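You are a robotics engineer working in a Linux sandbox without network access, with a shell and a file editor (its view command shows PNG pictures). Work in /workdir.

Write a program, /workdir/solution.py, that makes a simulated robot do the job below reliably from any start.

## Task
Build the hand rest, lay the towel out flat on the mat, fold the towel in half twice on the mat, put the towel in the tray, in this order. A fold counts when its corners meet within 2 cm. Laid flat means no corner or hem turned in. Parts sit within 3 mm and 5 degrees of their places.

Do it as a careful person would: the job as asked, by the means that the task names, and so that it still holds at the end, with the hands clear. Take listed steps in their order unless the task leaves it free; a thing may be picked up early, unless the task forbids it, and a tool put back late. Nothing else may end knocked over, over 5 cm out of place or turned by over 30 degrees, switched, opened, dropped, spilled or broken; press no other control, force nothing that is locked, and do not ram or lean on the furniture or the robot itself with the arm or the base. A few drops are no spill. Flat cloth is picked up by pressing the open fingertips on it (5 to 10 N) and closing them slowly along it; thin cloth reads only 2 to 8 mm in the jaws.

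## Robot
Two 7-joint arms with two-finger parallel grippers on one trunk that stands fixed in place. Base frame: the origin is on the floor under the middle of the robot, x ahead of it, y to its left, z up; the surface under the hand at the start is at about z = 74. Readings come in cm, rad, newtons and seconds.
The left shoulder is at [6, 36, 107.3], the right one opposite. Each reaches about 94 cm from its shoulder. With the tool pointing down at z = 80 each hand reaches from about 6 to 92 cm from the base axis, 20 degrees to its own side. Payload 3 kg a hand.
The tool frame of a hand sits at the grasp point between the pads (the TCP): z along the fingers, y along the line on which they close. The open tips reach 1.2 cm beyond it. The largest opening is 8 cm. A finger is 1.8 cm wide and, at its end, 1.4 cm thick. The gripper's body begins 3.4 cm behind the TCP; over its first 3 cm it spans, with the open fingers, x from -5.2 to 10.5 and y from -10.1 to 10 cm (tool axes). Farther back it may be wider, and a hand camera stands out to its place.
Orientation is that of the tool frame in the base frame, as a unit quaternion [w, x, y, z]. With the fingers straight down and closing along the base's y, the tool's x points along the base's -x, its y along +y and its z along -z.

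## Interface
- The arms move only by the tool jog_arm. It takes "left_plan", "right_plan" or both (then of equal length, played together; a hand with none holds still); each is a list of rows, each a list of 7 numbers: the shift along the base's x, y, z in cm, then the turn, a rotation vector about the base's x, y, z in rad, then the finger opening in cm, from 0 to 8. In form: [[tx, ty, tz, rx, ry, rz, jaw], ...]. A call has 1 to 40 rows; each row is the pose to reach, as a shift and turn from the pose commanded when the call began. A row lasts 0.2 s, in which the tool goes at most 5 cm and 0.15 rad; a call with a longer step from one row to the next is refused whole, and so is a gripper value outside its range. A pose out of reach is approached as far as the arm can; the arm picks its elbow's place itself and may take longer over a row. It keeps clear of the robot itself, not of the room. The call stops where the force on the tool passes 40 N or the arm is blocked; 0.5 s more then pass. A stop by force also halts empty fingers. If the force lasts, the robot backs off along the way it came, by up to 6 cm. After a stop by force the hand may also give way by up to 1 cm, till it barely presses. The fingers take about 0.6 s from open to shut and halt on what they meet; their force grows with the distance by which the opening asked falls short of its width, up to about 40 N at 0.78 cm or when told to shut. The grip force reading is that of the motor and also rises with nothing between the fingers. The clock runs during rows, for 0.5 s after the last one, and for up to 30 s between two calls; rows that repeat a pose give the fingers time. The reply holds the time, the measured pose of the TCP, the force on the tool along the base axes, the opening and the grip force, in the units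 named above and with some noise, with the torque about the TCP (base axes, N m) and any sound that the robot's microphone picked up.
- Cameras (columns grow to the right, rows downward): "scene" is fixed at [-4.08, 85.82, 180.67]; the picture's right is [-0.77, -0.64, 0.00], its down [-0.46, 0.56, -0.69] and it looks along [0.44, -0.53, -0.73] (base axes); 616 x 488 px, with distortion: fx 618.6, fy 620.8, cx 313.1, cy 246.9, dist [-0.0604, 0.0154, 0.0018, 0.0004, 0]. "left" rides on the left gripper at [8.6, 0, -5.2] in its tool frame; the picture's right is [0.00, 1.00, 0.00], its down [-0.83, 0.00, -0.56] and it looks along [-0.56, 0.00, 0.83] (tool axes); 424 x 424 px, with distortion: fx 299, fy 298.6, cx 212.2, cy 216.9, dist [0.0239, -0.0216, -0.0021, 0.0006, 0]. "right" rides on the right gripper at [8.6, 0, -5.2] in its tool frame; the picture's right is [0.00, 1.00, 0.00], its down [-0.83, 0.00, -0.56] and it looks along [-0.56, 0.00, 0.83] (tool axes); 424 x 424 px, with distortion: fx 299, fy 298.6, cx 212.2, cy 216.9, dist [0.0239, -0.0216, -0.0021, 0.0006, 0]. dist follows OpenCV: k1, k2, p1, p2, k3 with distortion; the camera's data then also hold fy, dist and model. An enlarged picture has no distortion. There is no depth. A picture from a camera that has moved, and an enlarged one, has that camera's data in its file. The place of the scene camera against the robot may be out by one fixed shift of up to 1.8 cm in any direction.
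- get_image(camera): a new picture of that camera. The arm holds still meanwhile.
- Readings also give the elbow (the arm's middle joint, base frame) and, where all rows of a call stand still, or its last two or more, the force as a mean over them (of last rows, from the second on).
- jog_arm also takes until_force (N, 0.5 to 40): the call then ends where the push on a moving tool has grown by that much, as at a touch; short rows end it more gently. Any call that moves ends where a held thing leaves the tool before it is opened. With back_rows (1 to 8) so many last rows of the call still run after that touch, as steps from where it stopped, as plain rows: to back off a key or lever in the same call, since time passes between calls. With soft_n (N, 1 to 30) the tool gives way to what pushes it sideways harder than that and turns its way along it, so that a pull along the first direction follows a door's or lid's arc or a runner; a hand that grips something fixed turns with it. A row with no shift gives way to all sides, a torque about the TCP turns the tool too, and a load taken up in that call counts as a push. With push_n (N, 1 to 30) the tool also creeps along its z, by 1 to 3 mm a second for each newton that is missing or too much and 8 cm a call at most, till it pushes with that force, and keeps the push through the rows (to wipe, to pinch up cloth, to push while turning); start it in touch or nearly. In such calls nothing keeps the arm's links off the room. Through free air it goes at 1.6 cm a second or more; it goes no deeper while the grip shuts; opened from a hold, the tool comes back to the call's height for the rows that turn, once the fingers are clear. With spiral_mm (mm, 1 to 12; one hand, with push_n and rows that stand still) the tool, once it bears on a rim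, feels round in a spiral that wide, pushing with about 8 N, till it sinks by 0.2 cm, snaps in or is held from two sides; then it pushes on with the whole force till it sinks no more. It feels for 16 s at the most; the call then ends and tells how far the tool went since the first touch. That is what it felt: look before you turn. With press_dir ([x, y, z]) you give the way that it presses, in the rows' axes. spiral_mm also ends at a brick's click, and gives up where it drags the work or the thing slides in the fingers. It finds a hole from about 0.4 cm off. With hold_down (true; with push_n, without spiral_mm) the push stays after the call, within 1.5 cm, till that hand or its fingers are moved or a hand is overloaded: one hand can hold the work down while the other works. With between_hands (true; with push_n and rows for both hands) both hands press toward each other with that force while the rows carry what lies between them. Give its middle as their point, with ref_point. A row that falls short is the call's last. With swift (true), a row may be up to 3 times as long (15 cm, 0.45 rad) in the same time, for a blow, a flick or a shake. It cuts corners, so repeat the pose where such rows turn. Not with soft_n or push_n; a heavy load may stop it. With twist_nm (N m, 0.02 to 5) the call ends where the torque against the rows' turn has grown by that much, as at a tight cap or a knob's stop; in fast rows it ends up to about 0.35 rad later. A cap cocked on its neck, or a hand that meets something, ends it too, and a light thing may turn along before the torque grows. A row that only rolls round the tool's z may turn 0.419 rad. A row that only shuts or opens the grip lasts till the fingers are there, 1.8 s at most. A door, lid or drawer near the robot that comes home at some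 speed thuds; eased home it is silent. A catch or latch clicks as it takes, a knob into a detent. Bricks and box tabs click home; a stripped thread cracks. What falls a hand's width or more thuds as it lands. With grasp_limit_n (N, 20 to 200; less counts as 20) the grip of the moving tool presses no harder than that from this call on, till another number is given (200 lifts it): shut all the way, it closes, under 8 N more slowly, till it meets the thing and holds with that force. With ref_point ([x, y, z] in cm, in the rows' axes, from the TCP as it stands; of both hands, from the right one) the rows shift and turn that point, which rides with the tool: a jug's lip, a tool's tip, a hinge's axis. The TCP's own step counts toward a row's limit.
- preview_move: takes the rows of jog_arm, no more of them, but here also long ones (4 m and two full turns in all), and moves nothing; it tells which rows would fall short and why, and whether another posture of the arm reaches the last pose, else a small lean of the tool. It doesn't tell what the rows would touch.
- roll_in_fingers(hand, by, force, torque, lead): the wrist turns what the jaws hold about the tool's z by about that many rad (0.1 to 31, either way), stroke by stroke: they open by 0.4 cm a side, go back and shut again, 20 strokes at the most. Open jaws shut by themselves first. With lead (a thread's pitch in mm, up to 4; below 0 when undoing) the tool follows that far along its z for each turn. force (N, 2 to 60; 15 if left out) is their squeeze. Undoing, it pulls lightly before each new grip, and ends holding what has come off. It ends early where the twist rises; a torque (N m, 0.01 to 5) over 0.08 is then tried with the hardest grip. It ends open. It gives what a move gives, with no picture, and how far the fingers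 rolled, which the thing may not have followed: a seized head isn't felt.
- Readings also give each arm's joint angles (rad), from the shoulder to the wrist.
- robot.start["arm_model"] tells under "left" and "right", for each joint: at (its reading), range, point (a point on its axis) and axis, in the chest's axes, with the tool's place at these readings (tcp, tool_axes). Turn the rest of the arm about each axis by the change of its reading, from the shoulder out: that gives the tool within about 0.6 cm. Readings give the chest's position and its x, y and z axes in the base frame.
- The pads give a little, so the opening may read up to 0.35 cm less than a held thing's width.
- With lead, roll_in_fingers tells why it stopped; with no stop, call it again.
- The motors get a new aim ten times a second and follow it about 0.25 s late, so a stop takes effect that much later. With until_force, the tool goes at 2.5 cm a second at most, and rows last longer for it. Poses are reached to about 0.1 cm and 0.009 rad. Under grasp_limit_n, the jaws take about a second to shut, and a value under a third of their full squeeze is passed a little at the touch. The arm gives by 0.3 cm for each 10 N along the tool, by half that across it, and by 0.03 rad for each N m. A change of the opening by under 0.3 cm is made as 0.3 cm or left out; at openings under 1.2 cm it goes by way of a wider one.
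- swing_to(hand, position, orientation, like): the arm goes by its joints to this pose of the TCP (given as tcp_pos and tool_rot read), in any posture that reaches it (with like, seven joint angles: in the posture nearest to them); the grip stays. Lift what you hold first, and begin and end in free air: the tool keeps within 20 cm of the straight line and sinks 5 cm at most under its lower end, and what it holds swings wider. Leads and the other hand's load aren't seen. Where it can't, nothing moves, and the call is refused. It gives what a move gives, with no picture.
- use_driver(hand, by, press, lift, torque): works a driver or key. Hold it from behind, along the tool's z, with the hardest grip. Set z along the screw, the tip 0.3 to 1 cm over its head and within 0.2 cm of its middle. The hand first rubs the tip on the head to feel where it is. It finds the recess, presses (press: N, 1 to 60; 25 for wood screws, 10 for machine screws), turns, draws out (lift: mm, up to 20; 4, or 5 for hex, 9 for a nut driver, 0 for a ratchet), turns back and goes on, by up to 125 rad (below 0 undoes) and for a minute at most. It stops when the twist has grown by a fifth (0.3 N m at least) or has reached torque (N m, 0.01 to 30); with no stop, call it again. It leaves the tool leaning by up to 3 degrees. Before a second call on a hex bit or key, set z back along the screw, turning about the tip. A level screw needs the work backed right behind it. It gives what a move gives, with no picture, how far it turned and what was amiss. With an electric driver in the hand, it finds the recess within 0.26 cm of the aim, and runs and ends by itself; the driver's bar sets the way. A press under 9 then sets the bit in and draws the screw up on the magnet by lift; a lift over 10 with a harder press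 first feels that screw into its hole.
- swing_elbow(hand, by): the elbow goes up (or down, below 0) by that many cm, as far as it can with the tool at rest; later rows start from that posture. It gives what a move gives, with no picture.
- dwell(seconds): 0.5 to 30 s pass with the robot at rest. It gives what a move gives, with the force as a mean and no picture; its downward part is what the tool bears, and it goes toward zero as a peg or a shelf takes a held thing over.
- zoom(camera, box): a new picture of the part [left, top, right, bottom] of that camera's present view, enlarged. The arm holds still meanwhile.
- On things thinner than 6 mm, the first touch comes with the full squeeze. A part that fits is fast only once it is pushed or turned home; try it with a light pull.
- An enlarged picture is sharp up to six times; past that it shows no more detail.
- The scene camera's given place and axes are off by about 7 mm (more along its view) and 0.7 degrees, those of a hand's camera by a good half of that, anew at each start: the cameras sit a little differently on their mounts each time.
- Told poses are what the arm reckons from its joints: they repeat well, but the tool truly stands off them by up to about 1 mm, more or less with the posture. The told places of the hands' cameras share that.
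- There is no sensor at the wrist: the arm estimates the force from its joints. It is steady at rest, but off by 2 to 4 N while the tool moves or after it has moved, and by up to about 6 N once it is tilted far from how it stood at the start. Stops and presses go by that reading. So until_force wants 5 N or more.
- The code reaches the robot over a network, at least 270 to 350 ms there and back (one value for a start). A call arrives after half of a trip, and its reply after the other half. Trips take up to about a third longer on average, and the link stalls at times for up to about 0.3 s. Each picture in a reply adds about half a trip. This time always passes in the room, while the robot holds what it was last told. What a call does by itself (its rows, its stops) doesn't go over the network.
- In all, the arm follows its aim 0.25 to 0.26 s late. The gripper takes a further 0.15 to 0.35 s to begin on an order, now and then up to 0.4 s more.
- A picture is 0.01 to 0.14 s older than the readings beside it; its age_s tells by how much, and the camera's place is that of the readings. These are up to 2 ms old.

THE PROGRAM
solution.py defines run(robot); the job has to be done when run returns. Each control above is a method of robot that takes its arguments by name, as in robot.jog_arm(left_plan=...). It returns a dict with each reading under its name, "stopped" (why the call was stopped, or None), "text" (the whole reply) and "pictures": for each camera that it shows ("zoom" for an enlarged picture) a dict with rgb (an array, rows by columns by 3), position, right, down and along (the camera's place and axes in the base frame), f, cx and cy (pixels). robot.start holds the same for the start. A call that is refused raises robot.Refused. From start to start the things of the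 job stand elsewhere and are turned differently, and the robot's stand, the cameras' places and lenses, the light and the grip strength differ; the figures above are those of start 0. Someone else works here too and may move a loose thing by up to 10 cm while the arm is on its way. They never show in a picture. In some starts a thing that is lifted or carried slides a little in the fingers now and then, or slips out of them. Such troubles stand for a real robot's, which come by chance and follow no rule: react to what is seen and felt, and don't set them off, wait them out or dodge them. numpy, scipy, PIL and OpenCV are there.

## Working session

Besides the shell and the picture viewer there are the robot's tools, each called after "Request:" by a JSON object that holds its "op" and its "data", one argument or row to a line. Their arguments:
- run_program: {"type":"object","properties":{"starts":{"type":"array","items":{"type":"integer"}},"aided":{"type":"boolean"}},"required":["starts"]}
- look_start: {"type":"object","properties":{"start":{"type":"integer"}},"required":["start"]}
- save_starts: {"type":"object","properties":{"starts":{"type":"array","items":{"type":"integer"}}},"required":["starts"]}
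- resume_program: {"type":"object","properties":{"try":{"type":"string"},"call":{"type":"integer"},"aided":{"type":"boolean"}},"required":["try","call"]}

Start 0 reads:
time_s: 0.0
left_tcp_pos: [45.42, 32.95, 99.94]
left_tool_rot: [0.0, 0.0, 1.0, 0.0]
left_wrist_force: [0.0, 0.0, 0.0]
left_ft_torque: [0.0, 0.0, 0.0]
left_gripper_width: 7.99
left_grip_force: 0.1
left_joint angles: [0.002, -0.365, 0.077, 2.655, 0.035, 0.852, 0.051]
left_elbow: [2.39, 35.39, 139.81]
right_tcp_pos: [51.59, -12.82, 106.26]
right_tool_rot: [0.0, -0.002, 1.0, -0.001]
right_wrist_force: [0.0, 0.0, 0.0]
right_ft_torque: [0.0, 0.0, 0.0]
right_gripper_width: 7.99
right_grip_force: 0.1
right_joint angles: [0.377, -0.098, 0.091, 2.206, 0.009, 1.033, 0.461]
right_elbow: [10.5, -33.38, 139.61]
chest position: [-0.01, -0.01, 107.3]
chest axes: [[1.0, 0.0004, 0.0], [-0.0004, 1.0, 0.0], [0.0, 0.0, 1.0]]
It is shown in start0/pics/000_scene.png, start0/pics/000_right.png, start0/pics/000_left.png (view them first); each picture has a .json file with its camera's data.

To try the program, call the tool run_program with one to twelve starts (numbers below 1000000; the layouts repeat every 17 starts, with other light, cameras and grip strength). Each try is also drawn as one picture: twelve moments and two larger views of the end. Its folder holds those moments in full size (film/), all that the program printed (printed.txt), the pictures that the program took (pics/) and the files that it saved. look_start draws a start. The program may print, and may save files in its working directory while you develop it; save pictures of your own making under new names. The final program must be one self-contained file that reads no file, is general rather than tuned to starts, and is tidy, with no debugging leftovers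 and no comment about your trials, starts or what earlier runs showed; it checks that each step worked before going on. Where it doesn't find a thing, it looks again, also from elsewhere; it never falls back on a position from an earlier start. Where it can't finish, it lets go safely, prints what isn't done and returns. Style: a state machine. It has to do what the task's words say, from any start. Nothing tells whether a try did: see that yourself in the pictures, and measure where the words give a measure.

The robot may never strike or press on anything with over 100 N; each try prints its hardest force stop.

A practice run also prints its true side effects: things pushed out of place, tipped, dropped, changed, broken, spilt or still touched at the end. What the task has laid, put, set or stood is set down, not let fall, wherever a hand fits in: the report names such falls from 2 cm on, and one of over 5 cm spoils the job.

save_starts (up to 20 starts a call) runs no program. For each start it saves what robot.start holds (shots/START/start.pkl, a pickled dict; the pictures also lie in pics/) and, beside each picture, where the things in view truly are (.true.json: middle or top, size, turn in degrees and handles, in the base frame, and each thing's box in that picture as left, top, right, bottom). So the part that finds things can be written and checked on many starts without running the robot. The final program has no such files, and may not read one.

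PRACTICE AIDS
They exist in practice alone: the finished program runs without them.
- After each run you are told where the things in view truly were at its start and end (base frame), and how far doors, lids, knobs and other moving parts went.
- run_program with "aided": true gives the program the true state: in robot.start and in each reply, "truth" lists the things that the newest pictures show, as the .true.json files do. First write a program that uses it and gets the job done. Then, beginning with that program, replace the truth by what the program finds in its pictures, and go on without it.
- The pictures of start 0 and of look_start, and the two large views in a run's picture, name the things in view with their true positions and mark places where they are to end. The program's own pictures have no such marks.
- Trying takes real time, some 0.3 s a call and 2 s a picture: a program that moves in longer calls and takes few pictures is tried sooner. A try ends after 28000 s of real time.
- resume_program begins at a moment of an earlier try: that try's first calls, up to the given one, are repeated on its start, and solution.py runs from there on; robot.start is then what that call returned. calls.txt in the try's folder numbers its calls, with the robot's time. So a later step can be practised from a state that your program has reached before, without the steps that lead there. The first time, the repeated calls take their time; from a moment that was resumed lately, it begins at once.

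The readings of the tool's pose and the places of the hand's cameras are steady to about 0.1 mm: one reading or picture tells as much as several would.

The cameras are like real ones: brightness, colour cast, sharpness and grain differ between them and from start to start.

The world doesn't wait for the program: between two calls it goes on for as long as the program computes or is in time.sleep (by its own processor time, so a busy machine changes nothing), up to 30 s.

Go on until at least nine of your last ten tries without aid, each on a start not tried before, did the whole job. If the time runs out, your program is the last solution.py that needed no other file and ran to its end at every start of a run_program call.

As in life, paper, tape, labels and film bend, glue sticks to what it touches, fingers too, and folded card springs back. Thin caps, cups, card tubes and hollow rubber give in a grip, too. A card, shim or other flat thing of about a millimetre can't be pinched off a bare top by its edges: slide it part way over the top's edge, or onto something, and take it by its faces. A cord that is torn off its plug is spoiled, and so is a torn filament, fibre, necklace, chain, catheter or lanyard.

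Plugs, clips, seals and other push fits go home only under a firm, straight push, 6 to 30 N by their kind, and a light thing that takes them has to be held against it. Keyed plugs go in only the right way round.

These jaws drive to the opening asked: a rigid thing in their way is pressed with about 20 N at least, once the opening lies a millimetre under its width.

```bash
cd /workdir; ls -laR . | head -50; cat start0/pics/*.json; nproc; free -g; python3 -V; python3 -c "import cv2,scipy,numpy;print(cv2.__version__,scipy.__version__,numpy.__version__)"; pip list 2>/dev/null | head -80
```

```text
.:
total 16
drwxr-xr-x  4 agent agent 4096 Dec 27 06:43 .
drwxr-xr-x 22 root  root  4096 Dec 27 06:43 ..
drwxr-xr-x  2 agent agent 4096 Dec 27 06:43 pics
drwxr-xr-x  3 agent agent 4096 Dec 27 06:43 start0

./pics:
total 8
drwxr-xr-x 2 agent agent 4096 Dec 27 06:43 .
drwxr-xr-x 4 agent agent 4096 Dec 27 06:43 ..

./start0:
total 12
drwxr-xr-x 3 agent agent 4096 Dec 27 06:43 .
drwxr-xr-x 4 agent agent 4096 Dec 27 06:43 ..
drwxr-xr-x 2 agent agent 4096 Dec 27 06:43 pics

./start0/pics:
total 928
drwxr-xr-x 2 agent agent   4096 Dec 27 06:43 .
drwxr-xr-x 3 agent agent   4096 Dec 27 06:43 ..
-rw-r--r-- 1 agent agent    272 Jan  1  1970 000_left.json
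-rw-r--r-- 1 agent agent 204364 Jan  1  1970 000_left.png
-rw-r--r-- 1 agent agent    274 Jan  1  1970 000_right.json
-rw-r--r-- 1 agent agent 264186 Jan  1  1970 000_right.png
-rw-r--r-- 1 agent agent    273 Jan  1  1970 000_scene.json
-rw-r--r-- 1 agent agent 455708 Jan  1  1970 000_scene.png
{"position": [36.69, 32.93, 105.17], "right": [0.0011, 1.0, 0.0008], "down": [0.8271, -0.0014, 0.5619], "along": [0.5619, 0.0001, -0.8271], "f": 299.0, "cx": 212.2, "cy": 216.9, "fy": 298.6, "dist": [0.0239, -0.0216, -0.0021, 0.0006, 0], "model": "radial", "age_s": 0.121}{"position": [42.94, -12.83, 111.52], "right": [-0.0027, 1.0, -0.0014], "down": [0.8269, 0.0031, 0.5622], "along": [0.5622, 0.0004, -0.8269], "f": 299.0, "cx": 212.2, "cy": 216.9, "fy": 298.6, "dist": [0.0239, -0.0216, -0.0021, 0.0006, 0], "model": "radial", "age_s": 0.106}{"position": [-4.08, 85.82, 180.67], "right": [-0.7699, -0.6382, 0.0], "down": [-0.4642, 0.56, -0.6862], "along": [0.4379, -0.5283, -0.7274], "f": 618.6, "cx": 313.1, "cy": 246.9, "fy": 620.8, "dist": [-0.0604, 0.0154, 0.0018, 0.0004, 0], "model": "radial", "age_s": 0.092}2
               total        used        free      shared  buff/cache   available
Mem:               3           0           3           0           0           3
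Swap:              0           0           0
Python 3.13.15
4.12.0 1.16.1 2.3.5
```

View /workdir/start0/pics/000_scene.png

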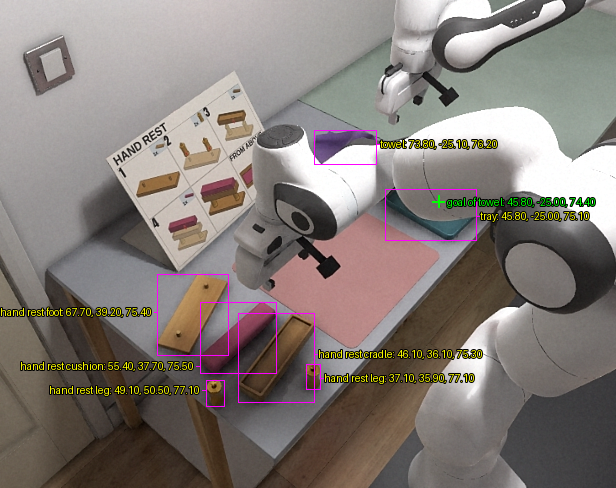

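View /workdir/start0/pics/000_right.png

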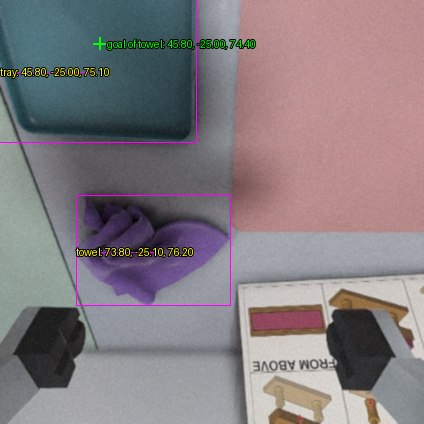

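View /workdir/start0/pics/000_left.png

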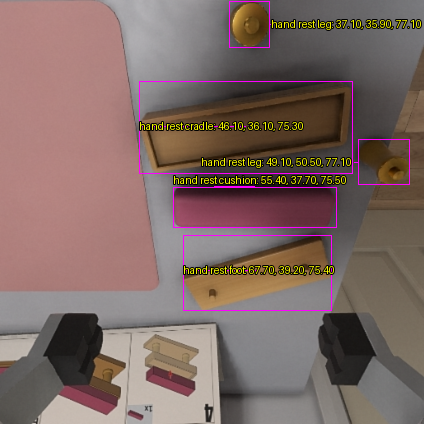

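Request:
{"op": "save_starts", "data": {
  "starts": [0,1,2,3,4,5,6,7,8,9,10,11,12,13,14,15,16]
}}

```text
shots/0: start.pkl, pics/000_scene.true.json, pics/000_right.true.json, pics/000_left.true.json
shots/1: start.pkl, pics/000_scene.true.json, pics/000_right.true.json, pics/000_left.true.json
shots/2: start.pkl, pics/000_scene.true.json, pics/000_right.true.json, pics/000_left.true.json
shots/3: start.pkl, pics/000_scene.true.json, pics/000_right.true.json, pics/000_left.true.json
shots/4: start.pkl, pics/000_scene.true.json, pics/000_right.true.json, pics/000_left.true.json
shots/5: start.pkl, pics/000_scene.true.json, pics/000_right.true.json, pics/000_left.true.json
shots/6: start.pkl, pics/000_scene.true.json, pics/000_right.true.json, pics/000_left.true.json
shots/7: start.pkl, pics/000_scene.true.json, pics/000_right.true.json, pics/000_left.true.json
shots/8: start.pkl, pics/000_scene.true.json, pics/000_right.true.json, pics/000_left.true.json
shots/9: start.pkl, pics/000_scene.true.json, pics/000_right.true.json, pics/000_left.true.json
shots/10: start.pkl, pics/000_scene.true.json, pics/000_right.true.json, pics/000_left.true.json
shots/11: start.pkl, pics/000_scene.true.json, pics/000_right.true.json, pics/000_left.true.json
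shots/12: start.pkl, pics/000_scene.true.json, pics/000_right.true.json, pics/000_left.true.json
shots/13: start.pkl, pics/000_scene.true.json, pics/000_right.true.json, pics/000_left.true.json
shots/14: start.pkl, pics/000_scene.true.json, pics/000_right.true.json, pics/000_left.true.json
shots/15: start.pkl, pics/000_scene.true.json, pics/000_right.true.json, pics/000_left.true.json
shots/16: start.pkl, pics/000_scene.true.json, pics/000_right.true.json, pics/000_left.true.json
```

```bash
cd /workdir; ls -R shots/0; cat shots/0/pics/000_scene.true.json; echo; python3 -c "
import pickle
s=pickle.load(open('shots/0/start.pkl','rb'))
for k,v in s.items():
    if k=='pictures':
        for c,p in v.items(): print(c,{a:(b if a!='rgb' else b.shape) for a,b in p.items()})
    else: print(k,repr(v))
"
```

```text
shots/0:
pics
start.pkl

shots/0/pics:
000_left.json
000_left.png
000_left.true.json
000_right.json
000_right.png
000_right.true.json
000_scene.json
000_scene.png
000_scene.true.json
{"time_s": 0.0, "things": [{"name": "hand rest foot", "centre": [67.7, 39.2, 75.4], "size": [20.0, 7.5, 2.8], "yaw": 112.0, "tilt": 0, "foot_top_z": [74.0, 76.8], "box": [157, 274, 228, 355]}, {"name": "hand rest leg", "centre": [37.1, 35.9, 77.1], "size": [2.7, 2.6, 6.2], "yaw": -129.0, "tilt": 0, "foot_top_z": [74.0, 80.2], "box": [306, 364, 320, 389]}, {"name": "hand rest leg", "centre": [49.1, 50.5, 77.1], "size": [2.7, 2.6, 6.2], "yaw": -24.0, "tilt": 0, "foot_top_z": [74.0, 80.2], "box": [206, 380, 224, 406]}, {"name": "hand rest cradle", "centre": [46.1, 36.1, 75.3], "size": [20.0, 5.6, 2.6], "yaw": 99.0, "tilt": 0, "foot_top_z": [74.0, 76.6], "box": [238, 313, 314, 402]}, {"name": "hand rest cushion", "centre": [55.4, 37.7, 75.5], "size": [18.6, 4.4, 3.0], "yaw": -90.0, "tilt":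 0, "foot_top_z": [74.0, 77.0], "box": [200, 302, 276, 373]}, {"name": "towel", "centre": [73.8, -25.1, 76.2], "corners": [[65.0, -31.0, 74.7], [85.7, -30.1, 74.8], [85.0, -23.0, 76.4], [71.6, -10.2, 75.7]], "top_z": 81.1, "own_corners": [[65.0, -31.0, 74.7], [72.4, -21.8, 74.3], [71.6, -10.2, 75.7], [85.7, -30.1, 74.8]], "lies_open": 0.34, "box": [314, 130, 376, 164]}, {"name": "mat", "top": [53.5, 7.4, 74.2], "size": [35.0, 36.0], "yaw": 90.0}, {"name": "tray", "top": [45.8, -25.0, 74.4], "size": [19.9, 19.9], "yaw": -93.0}, {"name": "tray", "centre": [45.8, -25.0, 75.1], "size": [20.5, 20.5, 2.2], "yaw": -93.0, "tilt": 0, "foot_top_z": [74.0, 76.2], "box": [385, 189, 476, 240]}]}
stopped None
text 'time_s: 0.0\nleft_tcp_pos: [45.42, 32.95, 99.94]\nleft_tool_rot: [0.0, 0.0, 1.0, 0.0]\nleft_wrist_force: [0.0, 0.0, 0.0]\nleft_ft_torque: [0.0, 0.0, 0.0]\nleft_gripper_width: 7.99\nleft_grip_force: 0.1\nleft_joint angles: [0.002, -0.365, 0.077, 2.655, 0.035, 0.852, 0.051]\nleft_elbow: [2.39, 35.39, 139.81]\nright_tcp_pos: [51.59, -12.82, 106.26]\nright_tool_rot: [0.0, -0.002, 1.0, -0.001]\nright_wrist_force: [0.0, 0.0, 0.0]\nright_ft_torque: [0.0, 0.0, 0.0]\nright_gripper_width: 7.99\nright_grip_force: 0.1\nright_joint angles: [0.377, -0.098, 0.091, 2.206, 0.009, 1.033, 0.461]\nright_elbow: [10.5, -33.38, 139.61]\nchest position: [-0.01, -0.01, 107.3]\nchest axes: [[1.0, 0.0004, 0.0], [-0.0004, 1.0, 0.0], [0.0, 0.0, 1.0]]'
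time_s 0.0
left_tcp_pos [45.42, 32.95, 99.94]
left_tool_rot [0.0, 0.0, 1.0, 0.0]
left_wrist_force [0.0, 0.0, 0.0]
left_ft_torque [0.0, 0.0, 0.0]
left_gripper_width 7.99
left_grip_force 0.1
left_joint angles [0.002, -0.365, 0.077, 2.655, 0.035, 0.852, 0.051]
left_elbow [2.39, 35.39, 139.81]
right_tcp_pos [51.59, -12.82, 106.26]
right_tool_rot [0.0, -0.002, 1.0, -0.001]
right_wrist_force [0.0, 0.0, 0.0]
right_ft_torque [0.0, 0.0, 0.0]
right_gripper_width 7.99
right_grip_force 0.1
right_joint angles [0.377, -0.098, 0.091, 2.206, 0.009, 1.033, 0.461]
right_elbow [10.5, -33.38, 139.61]
chest position [-0.01, -0.01, 107.3]
chest axes [[1.0, 0.0004, 0.0], [-0.0004, 1.0, 0.0], [0.0, 0.0, 1.0]]
scene {'position': array([ -4.08,  85.82, 180.67]), 'right': array([-0.7699, -0.6382,  0.    ]), 'down': array([-0.4642,  0.56  , -0.6862]), 'along': array([ 0.4379, -0.5283, -0.7274]), 'f': 618.6, 'cx': 313.1, 'cy': 246.9, 'fy': 620.8, 'dist': array([-0.0604,  0.0154,  0.0018,  0.0004,  0.    ]), 'model': 'radial', 'age_s': 0.092, 'rgb': (488, 616, 3)}
right {'position': array([ 42.94, -12.83, 111.52]), 'right': array([-0.0027,  1.    , -0.0014]), 'down': array([0.8269, 0.0031, 0.5622]), 'along': array([ 5.622e-01,  4.000e-04, -8.269e-01]), 'f': 299.0, 'cx': 212.2, 'cy': 216.9, 'fy': 298.6, 'dist': array([ 0.0239, -0.0216, -0.0021,  0.0006,  0.    ]), 'model': 'radial', 'age_s': 0.106, 'rgb': (424, 424, 3)}
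left {'position': array([ 36.69,  32.93, 105.17]), 'right': array([1.1e-03, 1.0e+00, 8.0e-04]), 'down': array([ 0.8271, -0.0014,  0.5619]), 'along': array([ 5.619e-01,  1.000e-04, -8.271e-01]), 'f': 299.0, 'cx': 212.2, 'cy': 216.9, 'fy': 298.6, 'dist': array([ 0.0239, -0.0216, -0.0021,  0.0006,  0.    ]), 'model': 'radial', 'age_s': 0.121, 'rgb': (424, 424, 3)}
arm_model {'left': {'at': [0.00192, -0.36547, 0.07749, 2.65517, 0.0356, 0.85155, 0.05009], 'range': [[-2.86234, 2.86234], [-1.72788, 1.72788], [-2.86234, 2.86234], [0.10472, 3.03687], [-2.86234, 2.86234], [-0.57596, 3.12414], [-3.64774, 2.07694]], 'point': [[6.0, 36.0, 0.0], [6.0, 36.0, 0.0], [-5.29, 36.02, 29.51], [2.39, 35.37, 32.45], [36.64, 33.35, 13.35], [36.64, 33.35, 13.35], [45.43, 32.91, 2.64]], 'axis': [[0.0, 0.0, -1.0], [0.002, 1.0, 0.0], [0.3574, -0.0007, -0.934], [0.0742, 0.9969, 0.0277], [-0.7511, 0.0376, 0.6591], [0.0508, 0.9987, 0.0008], [0.0002, -0.0008, 1.0]], 'slides': [False, False, False, False, False, False, False], 'tcp': [45.43, 32.92, -7.36], 'tool_axes': [[-1.0, 0.0007, 0.0002], [0.0007, 1.0, 0.0008], [-0.0002, 0.0008, -1.0]]}, 'right': {'at': [0.37717, -0.09826, 0.09093, 2.20627, 0.00873, 1.03376, 0.46007], 'range': [[-2.86234, 2.86234], [-1.72788, 1.72788], [-2.86234, 2.86234], [0.10472, 3.03687], [-2.86234, 2.86234], [-0.57596, 3.12414], [-3.64774, 2.07694]], 'point': [[6.0, -36.0, 0.0], [6.0, -36.0, 0.0], [3.12, -37.14, 31.45], [10.44, -33.44, 32.25], [43.71, -16.76, 19.68], [43.71, -16.76, 19.68], [51.58, -12.85, 8.97]], 'axis': [[0.0, 0.0, 1.0], [-0.3682, 0.9297, 0.0], [-0.0913, -0.0361, 0.9952], [-0.4507, 0.8926, -0.0089], [0.7688, 0.3831, -0.512], [-0.4467, 0.8947, -0.0014], [0.0001, -0.0015, -1.0]], 'slides': [False, False, False, False, False, False, False], 'tcp': [51.58, -12.86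, -1.03], 'tool_axes': [[-1.0, -0.0031, -0.0001], [-0.0031, 1.0, -0.0015], [0.0001, -0.0015, -1.0]]}}
```

```bash
cd /workdir; mkdir -p tmp; python3 -c "
from PIL import Image
import numpy as np
ims=[Image.open(f'shots/{i}/pics/000_scene.png') for i in range(17)]
print([i.size for i in ims])
for k in range(3):
    W=Image.new('RGB',(616*3,488*2))
    for j,im in enumerate(ims[k*6:k*6+6]):
        W.paste(im,((j%3)*616,(j//3)*488))
    W.save(f'tmp/m{k}.png')
"
```

```text
[(616, 488), (616, 488), (616, 488), (616, 488), (616, 488), (616, 488), (616, 488), (616, 488), (616, 488), (616, 488), (616, 488), (616, 488), (616, 488), (616, 488), (616, 488), (616, 488), (616, 488)]
```

View /workdir/tmp/m0.png

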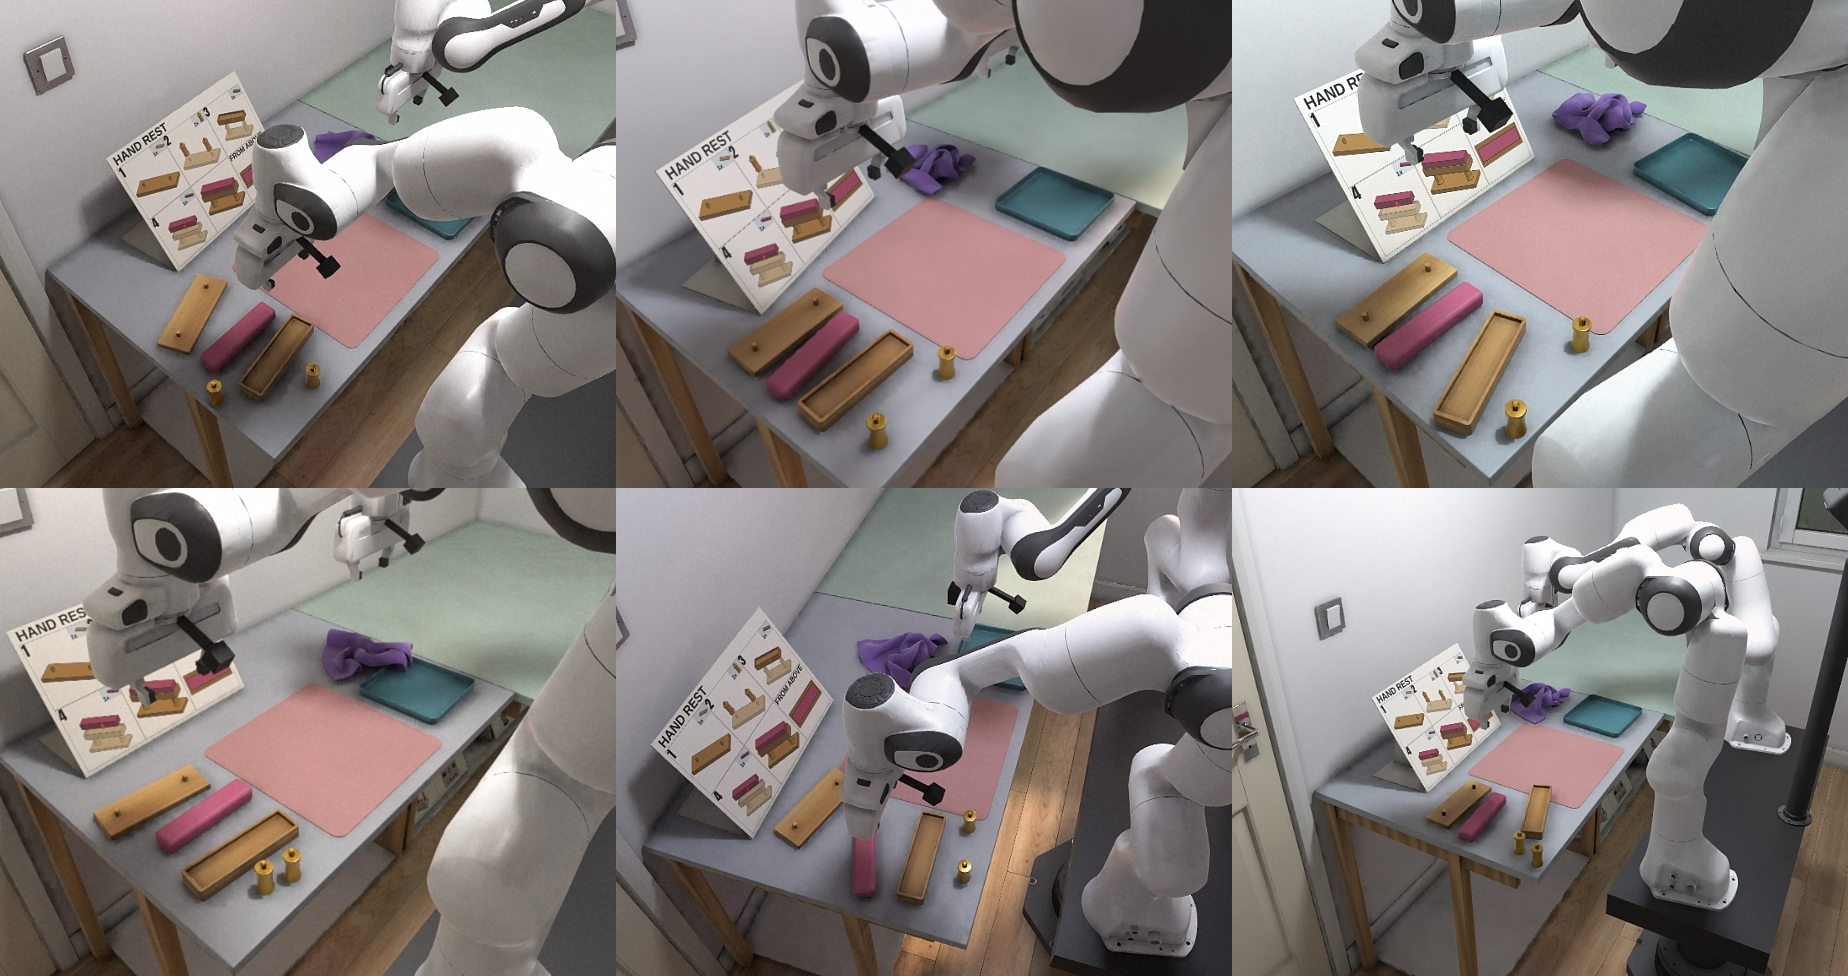

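View /workdir/tmp/m1.png

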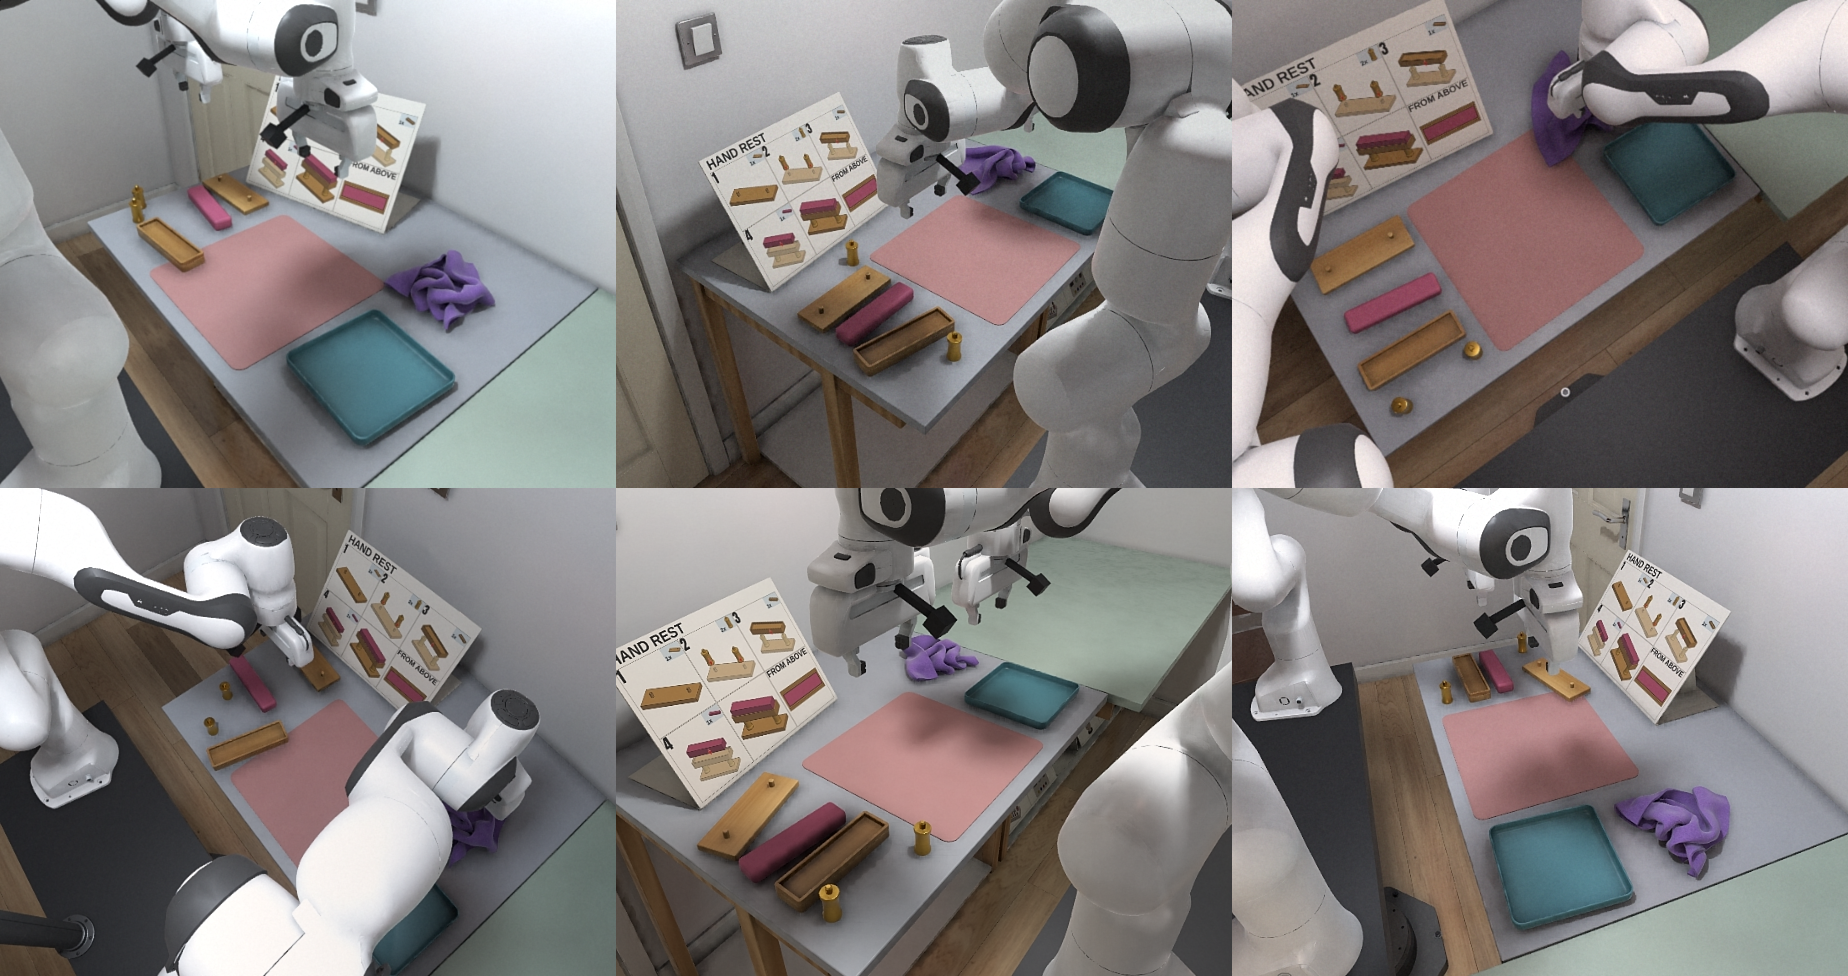

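View /workdir/tmp/m2.png

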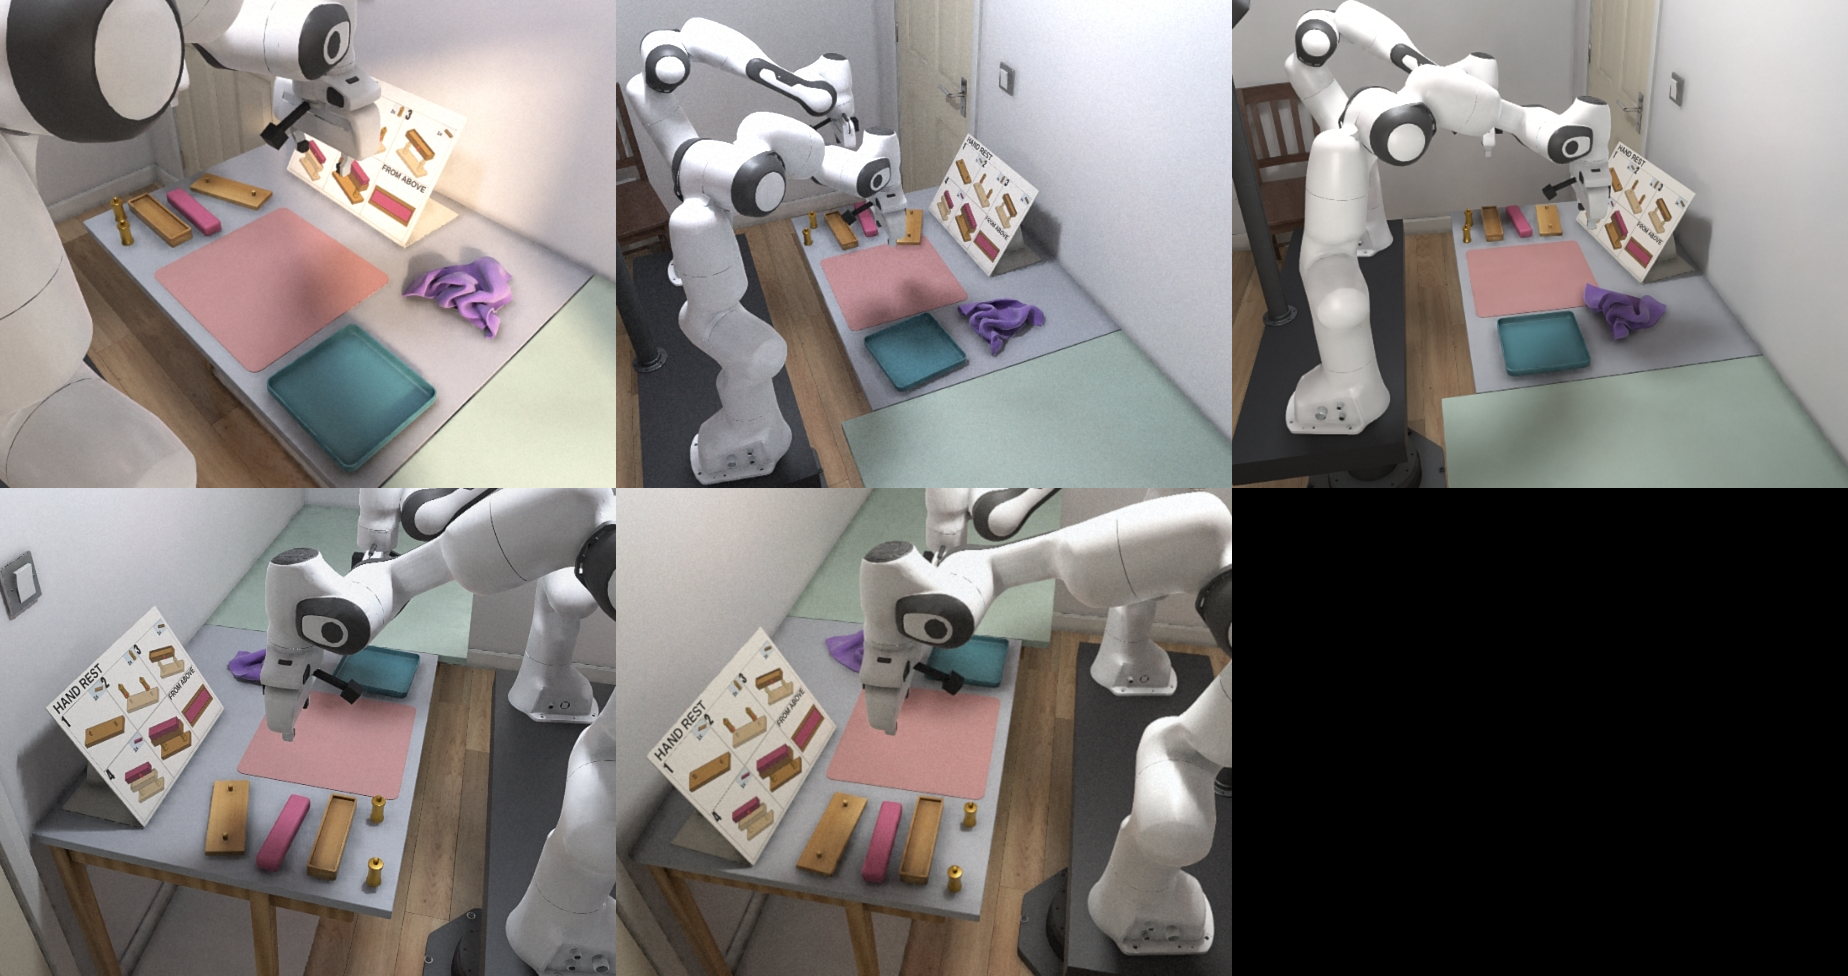

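```bash
cd /workdir; python3 -c "
import json,pickle
for i in range(17):
    T={}
    for c in ['scene','left','right']:
        for t in json.load(open(f'shots/{i}/pics/000_{c}.true.json'))['things']:
            T[(t['name'],str(t.get('centre',t.get('top'))))]=t
    s=pickle.load(open(f'shots/{i}/start.pkl','rb'))
    print('==',i,s['left_tcp_pos'],s['right_tcp_pos'],s['chest position'],s['pictures']['scene']['position'])
    for t in T.values():
        if t['name']=='towel': print('  towel',t['centre'],t['top_z'],t['lies_open'])
        elif t['name']=='tray' and 'top' in t: pass
        else: print('  ',t['name'].replace('hand rest ',''),t.get('centre',t.get('top')),t['size'],t['yaw'],t.get('tilt',''))
"
```

```text
== 0 [45.42, 32.95, 99.94] [51.59, -12.82, 106.26] [-0.01, -0.01, 107.3] [ -4.08  85.82 180.67]
   foot [67.7, 39.2, 75.4] [20.0, 7.5, 2.8] 112.0 0
   leg [37.1, 35.9, 77.1] [2.7, 2.6, 6.2] -129.0 0
   leg [49.1, 50.5, 77.1] [2.7, 2.6, 6.2] -24.0 0
   cradle [46.1, 36.1, 75.3] [20.0, 5.6, 2.6] 99.0 0
   cushion [55.4, 37.7, 75.5] [18.6, 4.4, 3.0] -90.0 0
  towel [73.8, -25.1, 76.2] 81.1 0.34
   mat [53.5, 7.4, 74.2] [35.0, 36.0] 90.0 
   tray [45.8, -25.0, 75.1] [20.5, 20.5, 2.2] -93.0 0
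== 1 [52.81, 20.52, 104.52] [59.58, -27.03, 105.69] [0.01, -0.01, 107.29] [  2.76  65.66 144.09]
   foot [64.4, 28.5, 75.4] [20.0, 7.5, 2.8] -90.0 0
   leg [37.5, 34.6, 77.1] [2.7, 2.6, 6.2] 75.0 0
   leg [37.3, 18.7, 77.1] [2.7, 2.6, 6.2] -68.0 0
   cradle [47.0, 28.7, 75.3] [20.0, 5.6, 2.6] -93.0 0
   cushion [55.8, 29.7, 75.5] [18.6, 4.4, 3.0] -85.0 0
  towel [77.6, -28.7, 76.1] 79.8 0.27
   mat [53.5, -2.6, 74.2] [35.0, 36.0] 90.0 
   tray [46.6, -34.2, 75.1] [20.5, 20.5, 2.2] -91.0 0
   leaflet [85.3, 11.0, 87.3] [42.0, 19.3, 26.5] -76.0 0
== 2 [50.06, 20.43, 105.87] [54.02, -25.49, 101.2] [0.0, -0.02, 107.28] [ -2.73  63.21 144.8 ]
   foot [59.9, 25.1, 75.4] [20.0, 7.5, 2.8] -85.0 0
   leg [29.7, 30.1, 77.1] [2.7, 2.6, 6.2] -113.0 0
   leg [32.2, 13.2, 77.1] [2.7, 2.6, 6.2] -89.0 0
   cradle [39.5, 26.4, 75.3] [20.0, 5.6, 2.6] 110.0 0
   cushion [51.1, 25.9, 75.5] [18.6, 4.4, 3.0] -90.0 0
  towel [69.6, -41.5, 76.1] 80.0 0.27
   mat [48.5, -7.6, 74.2] [35.0, 36.0] 90.0 
   tray [41.7, -38.3, 75.1] [20.5, 20.5, 2.2] -96.0 0
   leaflet [79.3, 1.2, 87.3] [42.0, 19.3, 26.5] -86.0 0
== 3 [51.53, 40.52, 106.79] [58.11, -12.0, 105.11] [0.01, 0.02, 107.3] [ -2.46  75.71 143.59]
   foot [66.9, 39.7, 75.4] [20.0, 7.5, 2.8] 82.0 0
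   leg [38.3, 39.9, 77.1] [2.7, 2.6, 6.2] -93.0 0
   leg [36.8, 35.5, 77.1] [2.7, 2.6, 6.2] -175.0 0
   cradle [45.3, 37.9, 75.3] [20.0, 5.6, 2.6] -96.0 0
   cushion [56.2, 36.3, 75.5] [18.6, 4.4, 3.0] -92.0 0
  towel [66.9, -26.7, 76.4] 80.5 0.36
   mat [53.5, 7.4, 74.2] [35.0, 36.0] 90.0 
   tray [50.4, -22.8, 75.1] [20.5, 20.5, 2.2] -89.0 0
== 4 [51.55, 41.92, 99.6] [48.19, -5.64, 102.4] [0.0, 0.01, 107.3] [ 26.25  95.46 188.73]
   foot [71.9, 32.4, 75.5] [20.0, 7.5, 2.8] 71.0 1
   leg [38.8, 27.4, 77.1] [2.7, 2.6, 6.2] -44.0 0
   leg [36.8, 38.9, 77.1] [2.7, 2.6, 6.2] 43.0 0
   cradle [46.2, 37.3, 75.3] [20.0, 5.6, 2.6] -87.0 0
   cushion [57.7, 40.3, 75.5] [18.6, 4.4, 3.0] -70.0 0
  towel [68.0, -17.7, 76.0] 79.5 0.35
   mat [53.5, 7.4, 74.2] [35.0, 36.0] 90.0 
   tray [45.4, -25.1, 75.1] [20.5, 20.5, 2.2] -88.0 0
== 5 [54.51, 33.75, 102.07] [67.14, -10.47, 105.9] [0.02, -0.01, 107.3] [-19.1  145.37 173.89]
   foot [64.3, 38.1, 75.4] [20.0, 7.5, 2.8] 89.0 0
   leg [40.8, 46.3, 77.1] [2.7, 2.6, 6.2] -41.0 0
   leg [34.9, 48.2, 77.1] [2.7, 2.6, 6.2] 3.0 0
   cradle [44.0, 31.7, 75.4] [20.0, 5.6, 2.6] 111.0 1
   cushion [55.1, 40.6, 75.5] [18.6, 4.4, 3.0] -87.0 0
  towel [74.0, -23.3, 75.8] 79.8 0.4
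   mat [53.5, 7.4, 74.2] [35.0, 36.0] 90.0 
   tray [49.7, -24.4, 75.1] [20.5, 20.5, 2.2] -94.0 0
   leaflet [85.7, 17.6, 87.3] [42.0, 19.3, 26.5] -87.0 0
== 6 [51.72, 15.38, 105.09] [53.17, -24.66, 103.97] [0.02, -0.0, 107.28] [  5.28 -82.45 139.8 ]
   foot [61.9, 20.2, 75.4] [20.0, 7.5, 2.8] -89.0 0
   leg [37.6, 24.8, 77.1] [2.7, 2.6, 6.2] 108.0 0
   leg [40.6, 30.2, 77.1] [2.7, 2.6, 6.2] 66.0 0
   cradle [38.3, 9.4, 75.4] [20.0, 5.6, 2.6] -86.0 1
   cushion [52.6, 17.2, 75.5] [18.6, 4.4, 3.0] 82.0 0
  towel [72.7, -38.1, 76.0] 80.1 0.29
   mat [48.5, -12.6, 74.2] [35.0, 36.0] 90.0 
   tray [47.4, -43.9, 75.1] [20.5, 20.5, 2.2] -94.0 0
   leaflet [82.2, 5.9, 87.3] [42.0, 19.3, 26.5] -75.0 0
== 7 [50.27, 15.57, 100.49] [51.25, -26.58, 100.6] [0.0, -0.02, 107.29] [ -8.13  87.88 157.81]
   foot [65.0, 22.9, 75.4] [20.0, 7.5, 2.8] -90.0 0
   leg [38.2, 21.7, 77.1] [2.7, 2.6, 6.2] 93.0 0
   leg [72.5, 13.0, 77.1] [2.7, 2.6, 6.2] 106.0 0
   cradle [47.2, 25.0, 75.3] [20.0, 5.6, 2.6] -104.0 0
   cushion [56.4, 23.0, 75.5] [18.6, 4.4, 3.0] 89.0 0
  towel [71.0, -41.3, 76.0] 80.1 0.37
   mat [53.5, -7.6, 74.2] [35.0, 36.0] 90.0 
   tray [45.7, -39.0, 75.1] [20.5, 20.5, 2.2] -92.0 0
   leaflet [89.7, 11.0, 87.3] [42.0, 19.3, 26.5] -86.0 0
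== 8 [65.72, 22.89, 104.52] [52.19, -27.2, 100.14] [0.01, 0.01, 107.29] [ 12.58  10.9  182.22]
   foot [62.8, 21.6, 75.4] [20.0, 7.5, 2.8] -95.0 0
   leg [33.7, 13.6, 77.1] [2.7, 2.6, 6.2] 62.0 0
   leg [32.9, 29.4, 77.1] [2.7, 2.6, 6.2] 78.0 0
   cradle [40.6, 22.9, 75.3] [20.0, 5.6, 2.6] -94.0 0
   cushion [50.4, 21.3, 75.5] [18.6, 4.4, 3.0] -99.0 0
  towel [63.9, -34.4, 75.8] 79.6 0.45
   mat [48.5, -7.6, 74.2] [35.0, 36.0] 90.0 
   tray [43.0, -40.1, 75.1] [20.5, 20.5, 2.2] -92.0 0
   leaflet [82.1, 5.1, 87.3] [42.0, 19.3, 26.5] -96.0 0
== 9 [52.09, 14.38, 104.48] [62.19, -29.03, 98.77] [0.02, 0.01, 107.3] [ 21.73 -37.28 182.3 ]
   foot [67.3, 24.1, 75.4] [20.0, 7.5, 2.8] -95.0 0
   leg [43.4, 28.9, 77.1] [2.7, 2.6, 6.2] -60.0 0
   leg [34.6, 22.6, 77.1] [2.7, 2.6, 6.2] 171.0 0
   cradle [39.1, 13.0, 75.4] [20.0, 5.6, 2.6] 165.0 1
   cushion [50.5, 27.3, 75.5] [18.6, 4.4, 3.0] 85.0 0
  towel [67.0, -33.9, 76.1] 80.2 0.32
   mat [48.5, -7.6, 74.2] [35.0, 36.0] 90.0 
   tray [41.7, -38.0, 75.1] [20.5, 20.5, 2.2] -90.0 0
   leaflet [84.3, 12.9, 87.3] [42.0, 19.3, 26.5] -86.0 0
== 10 [44.92, 29.5, 107.88] [48.3, -4.57, 101.94] [0.02, 0.01, 107.3] [  1.61  78.87 139.85]
   foot [67.4, 39.6, 75.4] [20.0, 7.5, 2.8] -73.0 0
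   leg [41.8, 46.3, 77.1] [2.7, 2.6, 6.2] 5.0 0
   leg [38.9, 28.4, 77.1] [2.7, 2.6, 6.2] -50.0 0
   cradle [48.0, 38.9, 75.3] [20.0, 5.6, 2.6] -91.0 0
   cushion [55.8, 40.1, 75.5] [18.6, 4.4, 3.0] -97.0 0
  towel [74.1, -24.8, 76.0] 79.7 0.27
   mat [53.5, 7.4, 74.2] [35.0, 36.0] 90.0 
   tray [48.2, -23.5, 75.1] [20.5, 20.5, 2.2] -89.0 0
== 11 [48.13, 18.95, 102.64] [51.3, -14.65, 104.84] [0.0, 0.01, 107.27] [ 27.36 -81.54 144.8 ]
   foot [67.3, 19.7, 75.5] [20.0, 7.5, 2.8] -72.0 1
   leg [64.0, 37.8, 77.1] [2.7, 2.6, 6.2] 37.0 0
   leg [38.4, 20.8, 77.1] [2.7, 2.6, 6.2] 20.0 0
   cradle [46.2, 27.9, 75.3] [20.0, 5.6, 2.6] -89.0 0
   cushion [53.2, 28.0, 75.5] [18.6, 4.4, 3.0] -88.0 0
  towel [70.5, -35.3, 76.2] 80.3 0.3
   mat [53.5, -2.6, 74.2] [35.0, 36.0] 90.0 
   tray [46.5, -34.5, 75.1] [20.5, 20.5, 2.2] -94.0 0
== 12 [53.48, 32.28, 102.71] [55.89, -15.02, 106.63] [-0.01, 0.01, 107.3] [  5.05 -68.57 147.05]
   foot [65.4, 28.1, 75.4] [20.0, 7.5, 2.8] -69.0 0
   leg [36.9, 27.8, 77.1] [2.7, 2.6, 6.2] -88.0 0
   leg [39.8, 37.0, 77.1] [2.7, 2.6, 6.2] -105.0 0
   cradle [45.8, 29.1, 75.3] [20.0, 5.6, 2.6] -89.0 0
   cushion [53.2, 26.1, 75.5] [18.6, 4.4, 3.0] 88.0 0
  towel [77.5, -33.3, 76.3] 80.5 0.31
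   mat [53.5, -2.6, 74.2] [35.0, 36.0] 90.0 
   tray [45.2, -33.8, 75.1] [20.5, 20.5, 2.2] -92.0 0
== 13 [50.17, 39.42, 104.35] [48.12, -6.15, 101.54] [0.0, -0.0, 107.3] [   8.66 -130.7   190.04]
   foot [68.5, 30.2, 75.5] [20.0, 7.5, 2.8] -115.0 1
   leg [38.6, 44.0, 77.1] [2.7, 2.6, 6.2] -77.0 0
   leg [34.6, 35.2, 77.1] [2.7, 2.6, 6.2] 10.0 0
   cradle [46.1, 36.9, 75.3] [20.0, 5.6, 2.6] -87.0 0
   cushion [55.8, 39.5, 75.5] [18.6, 4.4, 3.0] -95.0 0
  towel [73.1, -22.7, 76.2] 80.6 0.3
   mat [53.5, 7.4, 74.2] [35.0, 36.0] 90.0 
   tray [48.6, -23.9, 75.1] [20.5, 20.5, 2.2] -82.0 0
== 14 [44.73, 38.84, 102.67] [63.02, -14.53, 105.28] [-0.01, -0.02, 107.3] [  26.56 -142.2   174.22]
   foot [65.0, 38.8, 75.4] [20.0, 7.5, 2.8] -96.0 0
   leg [36.7, 30.8, 77.1] [2.7, 2.6, 6.2] -120.0 0
   leg [38.2, 41.3, 77.1] [2.7, 2.6, 6.2] 100.0 0
   cradle [45.7, 38.9, 75.3] [20.0, 5.6, 2.6] -91.0 0
   cushion [54.7, 38.4, 75.5] [18.6, 4.4, 3.0] -83.0 0
  towel [73.6, -16.5, 76.3] 81.5 0.35
   mat [53.5, 7.4, 74.2] [35.0, 36.0] 90.0 
   tray [50.5, -24.0, 75.1] [20.5, 20.5, 2.2] -90.0 0
== 15 [53.31, 23.64, 102.39] [48.7, -25.56, 103.76] [0.01, -0.01, 107.3] [ 29.62 104.05 162.99]
   foot [67.9, 23.3, 75.4] [20.0, 7.5, 2.8] 106.0 0
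   leg [38.9, 15.8, 77.1] [2.7, 2.6, 6.2] -156.0 0
   leg [36.8, 31.6, 77.1] [2.7, 2.6, 6.2] 30.0 0
   cradle [46.2, 23.4, 75.3] [20.0, 5.6, 2.6] -90.0 0
   cushion [55.6, 25.2, 75.5] [18.6, 4.4, 3.0] -96.0 0
  towel [76.0, -32.6, 76.0] 79.4 0.32
   mat [53.5, -7.6, 74.2] [35.0, 36.0] 90.0 
   tray [48.1, -38.3, 75.1] [20.5, 20.5, 2.2] -95.0 0
== 16 [49.96, 27.13, 108.26] [50.07, -20.05, 104.07] [0.01, 0.01, 107.31] [ 29.66 101.36 173.05]
   foot [64.5, 29.4, 75.4] [20.0, 7.5, 2.8] -96.0 0
   leg [38.1, 37.1, 77.1] [2.7, 2.6, 6.2] 139.0 0
   leg [37.5, 21.2, 77.1] [2.7, 2.6, 6.2] -6.0 0
   cradle [46.2, 27.9, 75.3] [20.0, 5.6, 2.6] -89.0 0
   cushion [53.8, 30.1, 75.5] [18.6, 4.4, 3.0] -89.0 0
  towel [72.3, -34.1, 75.9] 80.1 0.4
   mat [53.5, -2.6, 74.2] [35.0, 36.0] 90.0 
   tray [46.3, -34.0, 75.1] [20.5, 20.5, 2.2] -91.0 0
   leaflet [85.2, 18.4, 87.3] [42.0, 19.3, 26.5] -95.0 0
```

```bash
cd /workdir; cat > solution.py <<'EOF'
import numpy as np, time, os
from scipy.spatial.transform import Rotation as Rot
def q2R(q): return Rot.from_quat([q[1],q[2],q[3],q[0]]).as_matrix()
def run(robot):
    print(os.getcwd(), os.listdir('.'), os.cpu_count())
    s=robot.start
    print(s.keys())
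    print(s.get('truth'))
    t=time.time()
    r=robot.zoom(camera='scene',box=[0,80,240,280])
    print(r['text'], r['pictures'].keys(), {k:v for k,v in r['pictures']['zoom'].items() if k!='rgb'}, r['pictures']['zoom']['rgb'].shape, time.time()-t)
    t=time.time()
    r=robot.jog_arm(left_plan=[[-1*i,0,-1*i,0,0,0,8] for i in range(1,11)])
    print(r['text'], r['pictures'].keys(), time.time()-t)
    print({k:v for k,v in r.items() if k not in('text','pictures','truth')})
    t=time.time()
    r=robot.get_image(camera='left')
    print(r['text'], r['pictures'].keys(), time.time()-t)
    r=robot.zoom(camera='left',box=[150,50,400,300])
    print(r['text'], r['pictures']['zoom']['rgb'].shape)
    r=robot.preview_move(left_plan=[[60,0,0,0,0,0,8]])
    print(r)
    r=robot.dwell(seconds=1)
    print(r['text'], r.keys())
    print([a for a in dir(robot) if not a.startswith('_')])
EOF
```

```text
(no output)
```

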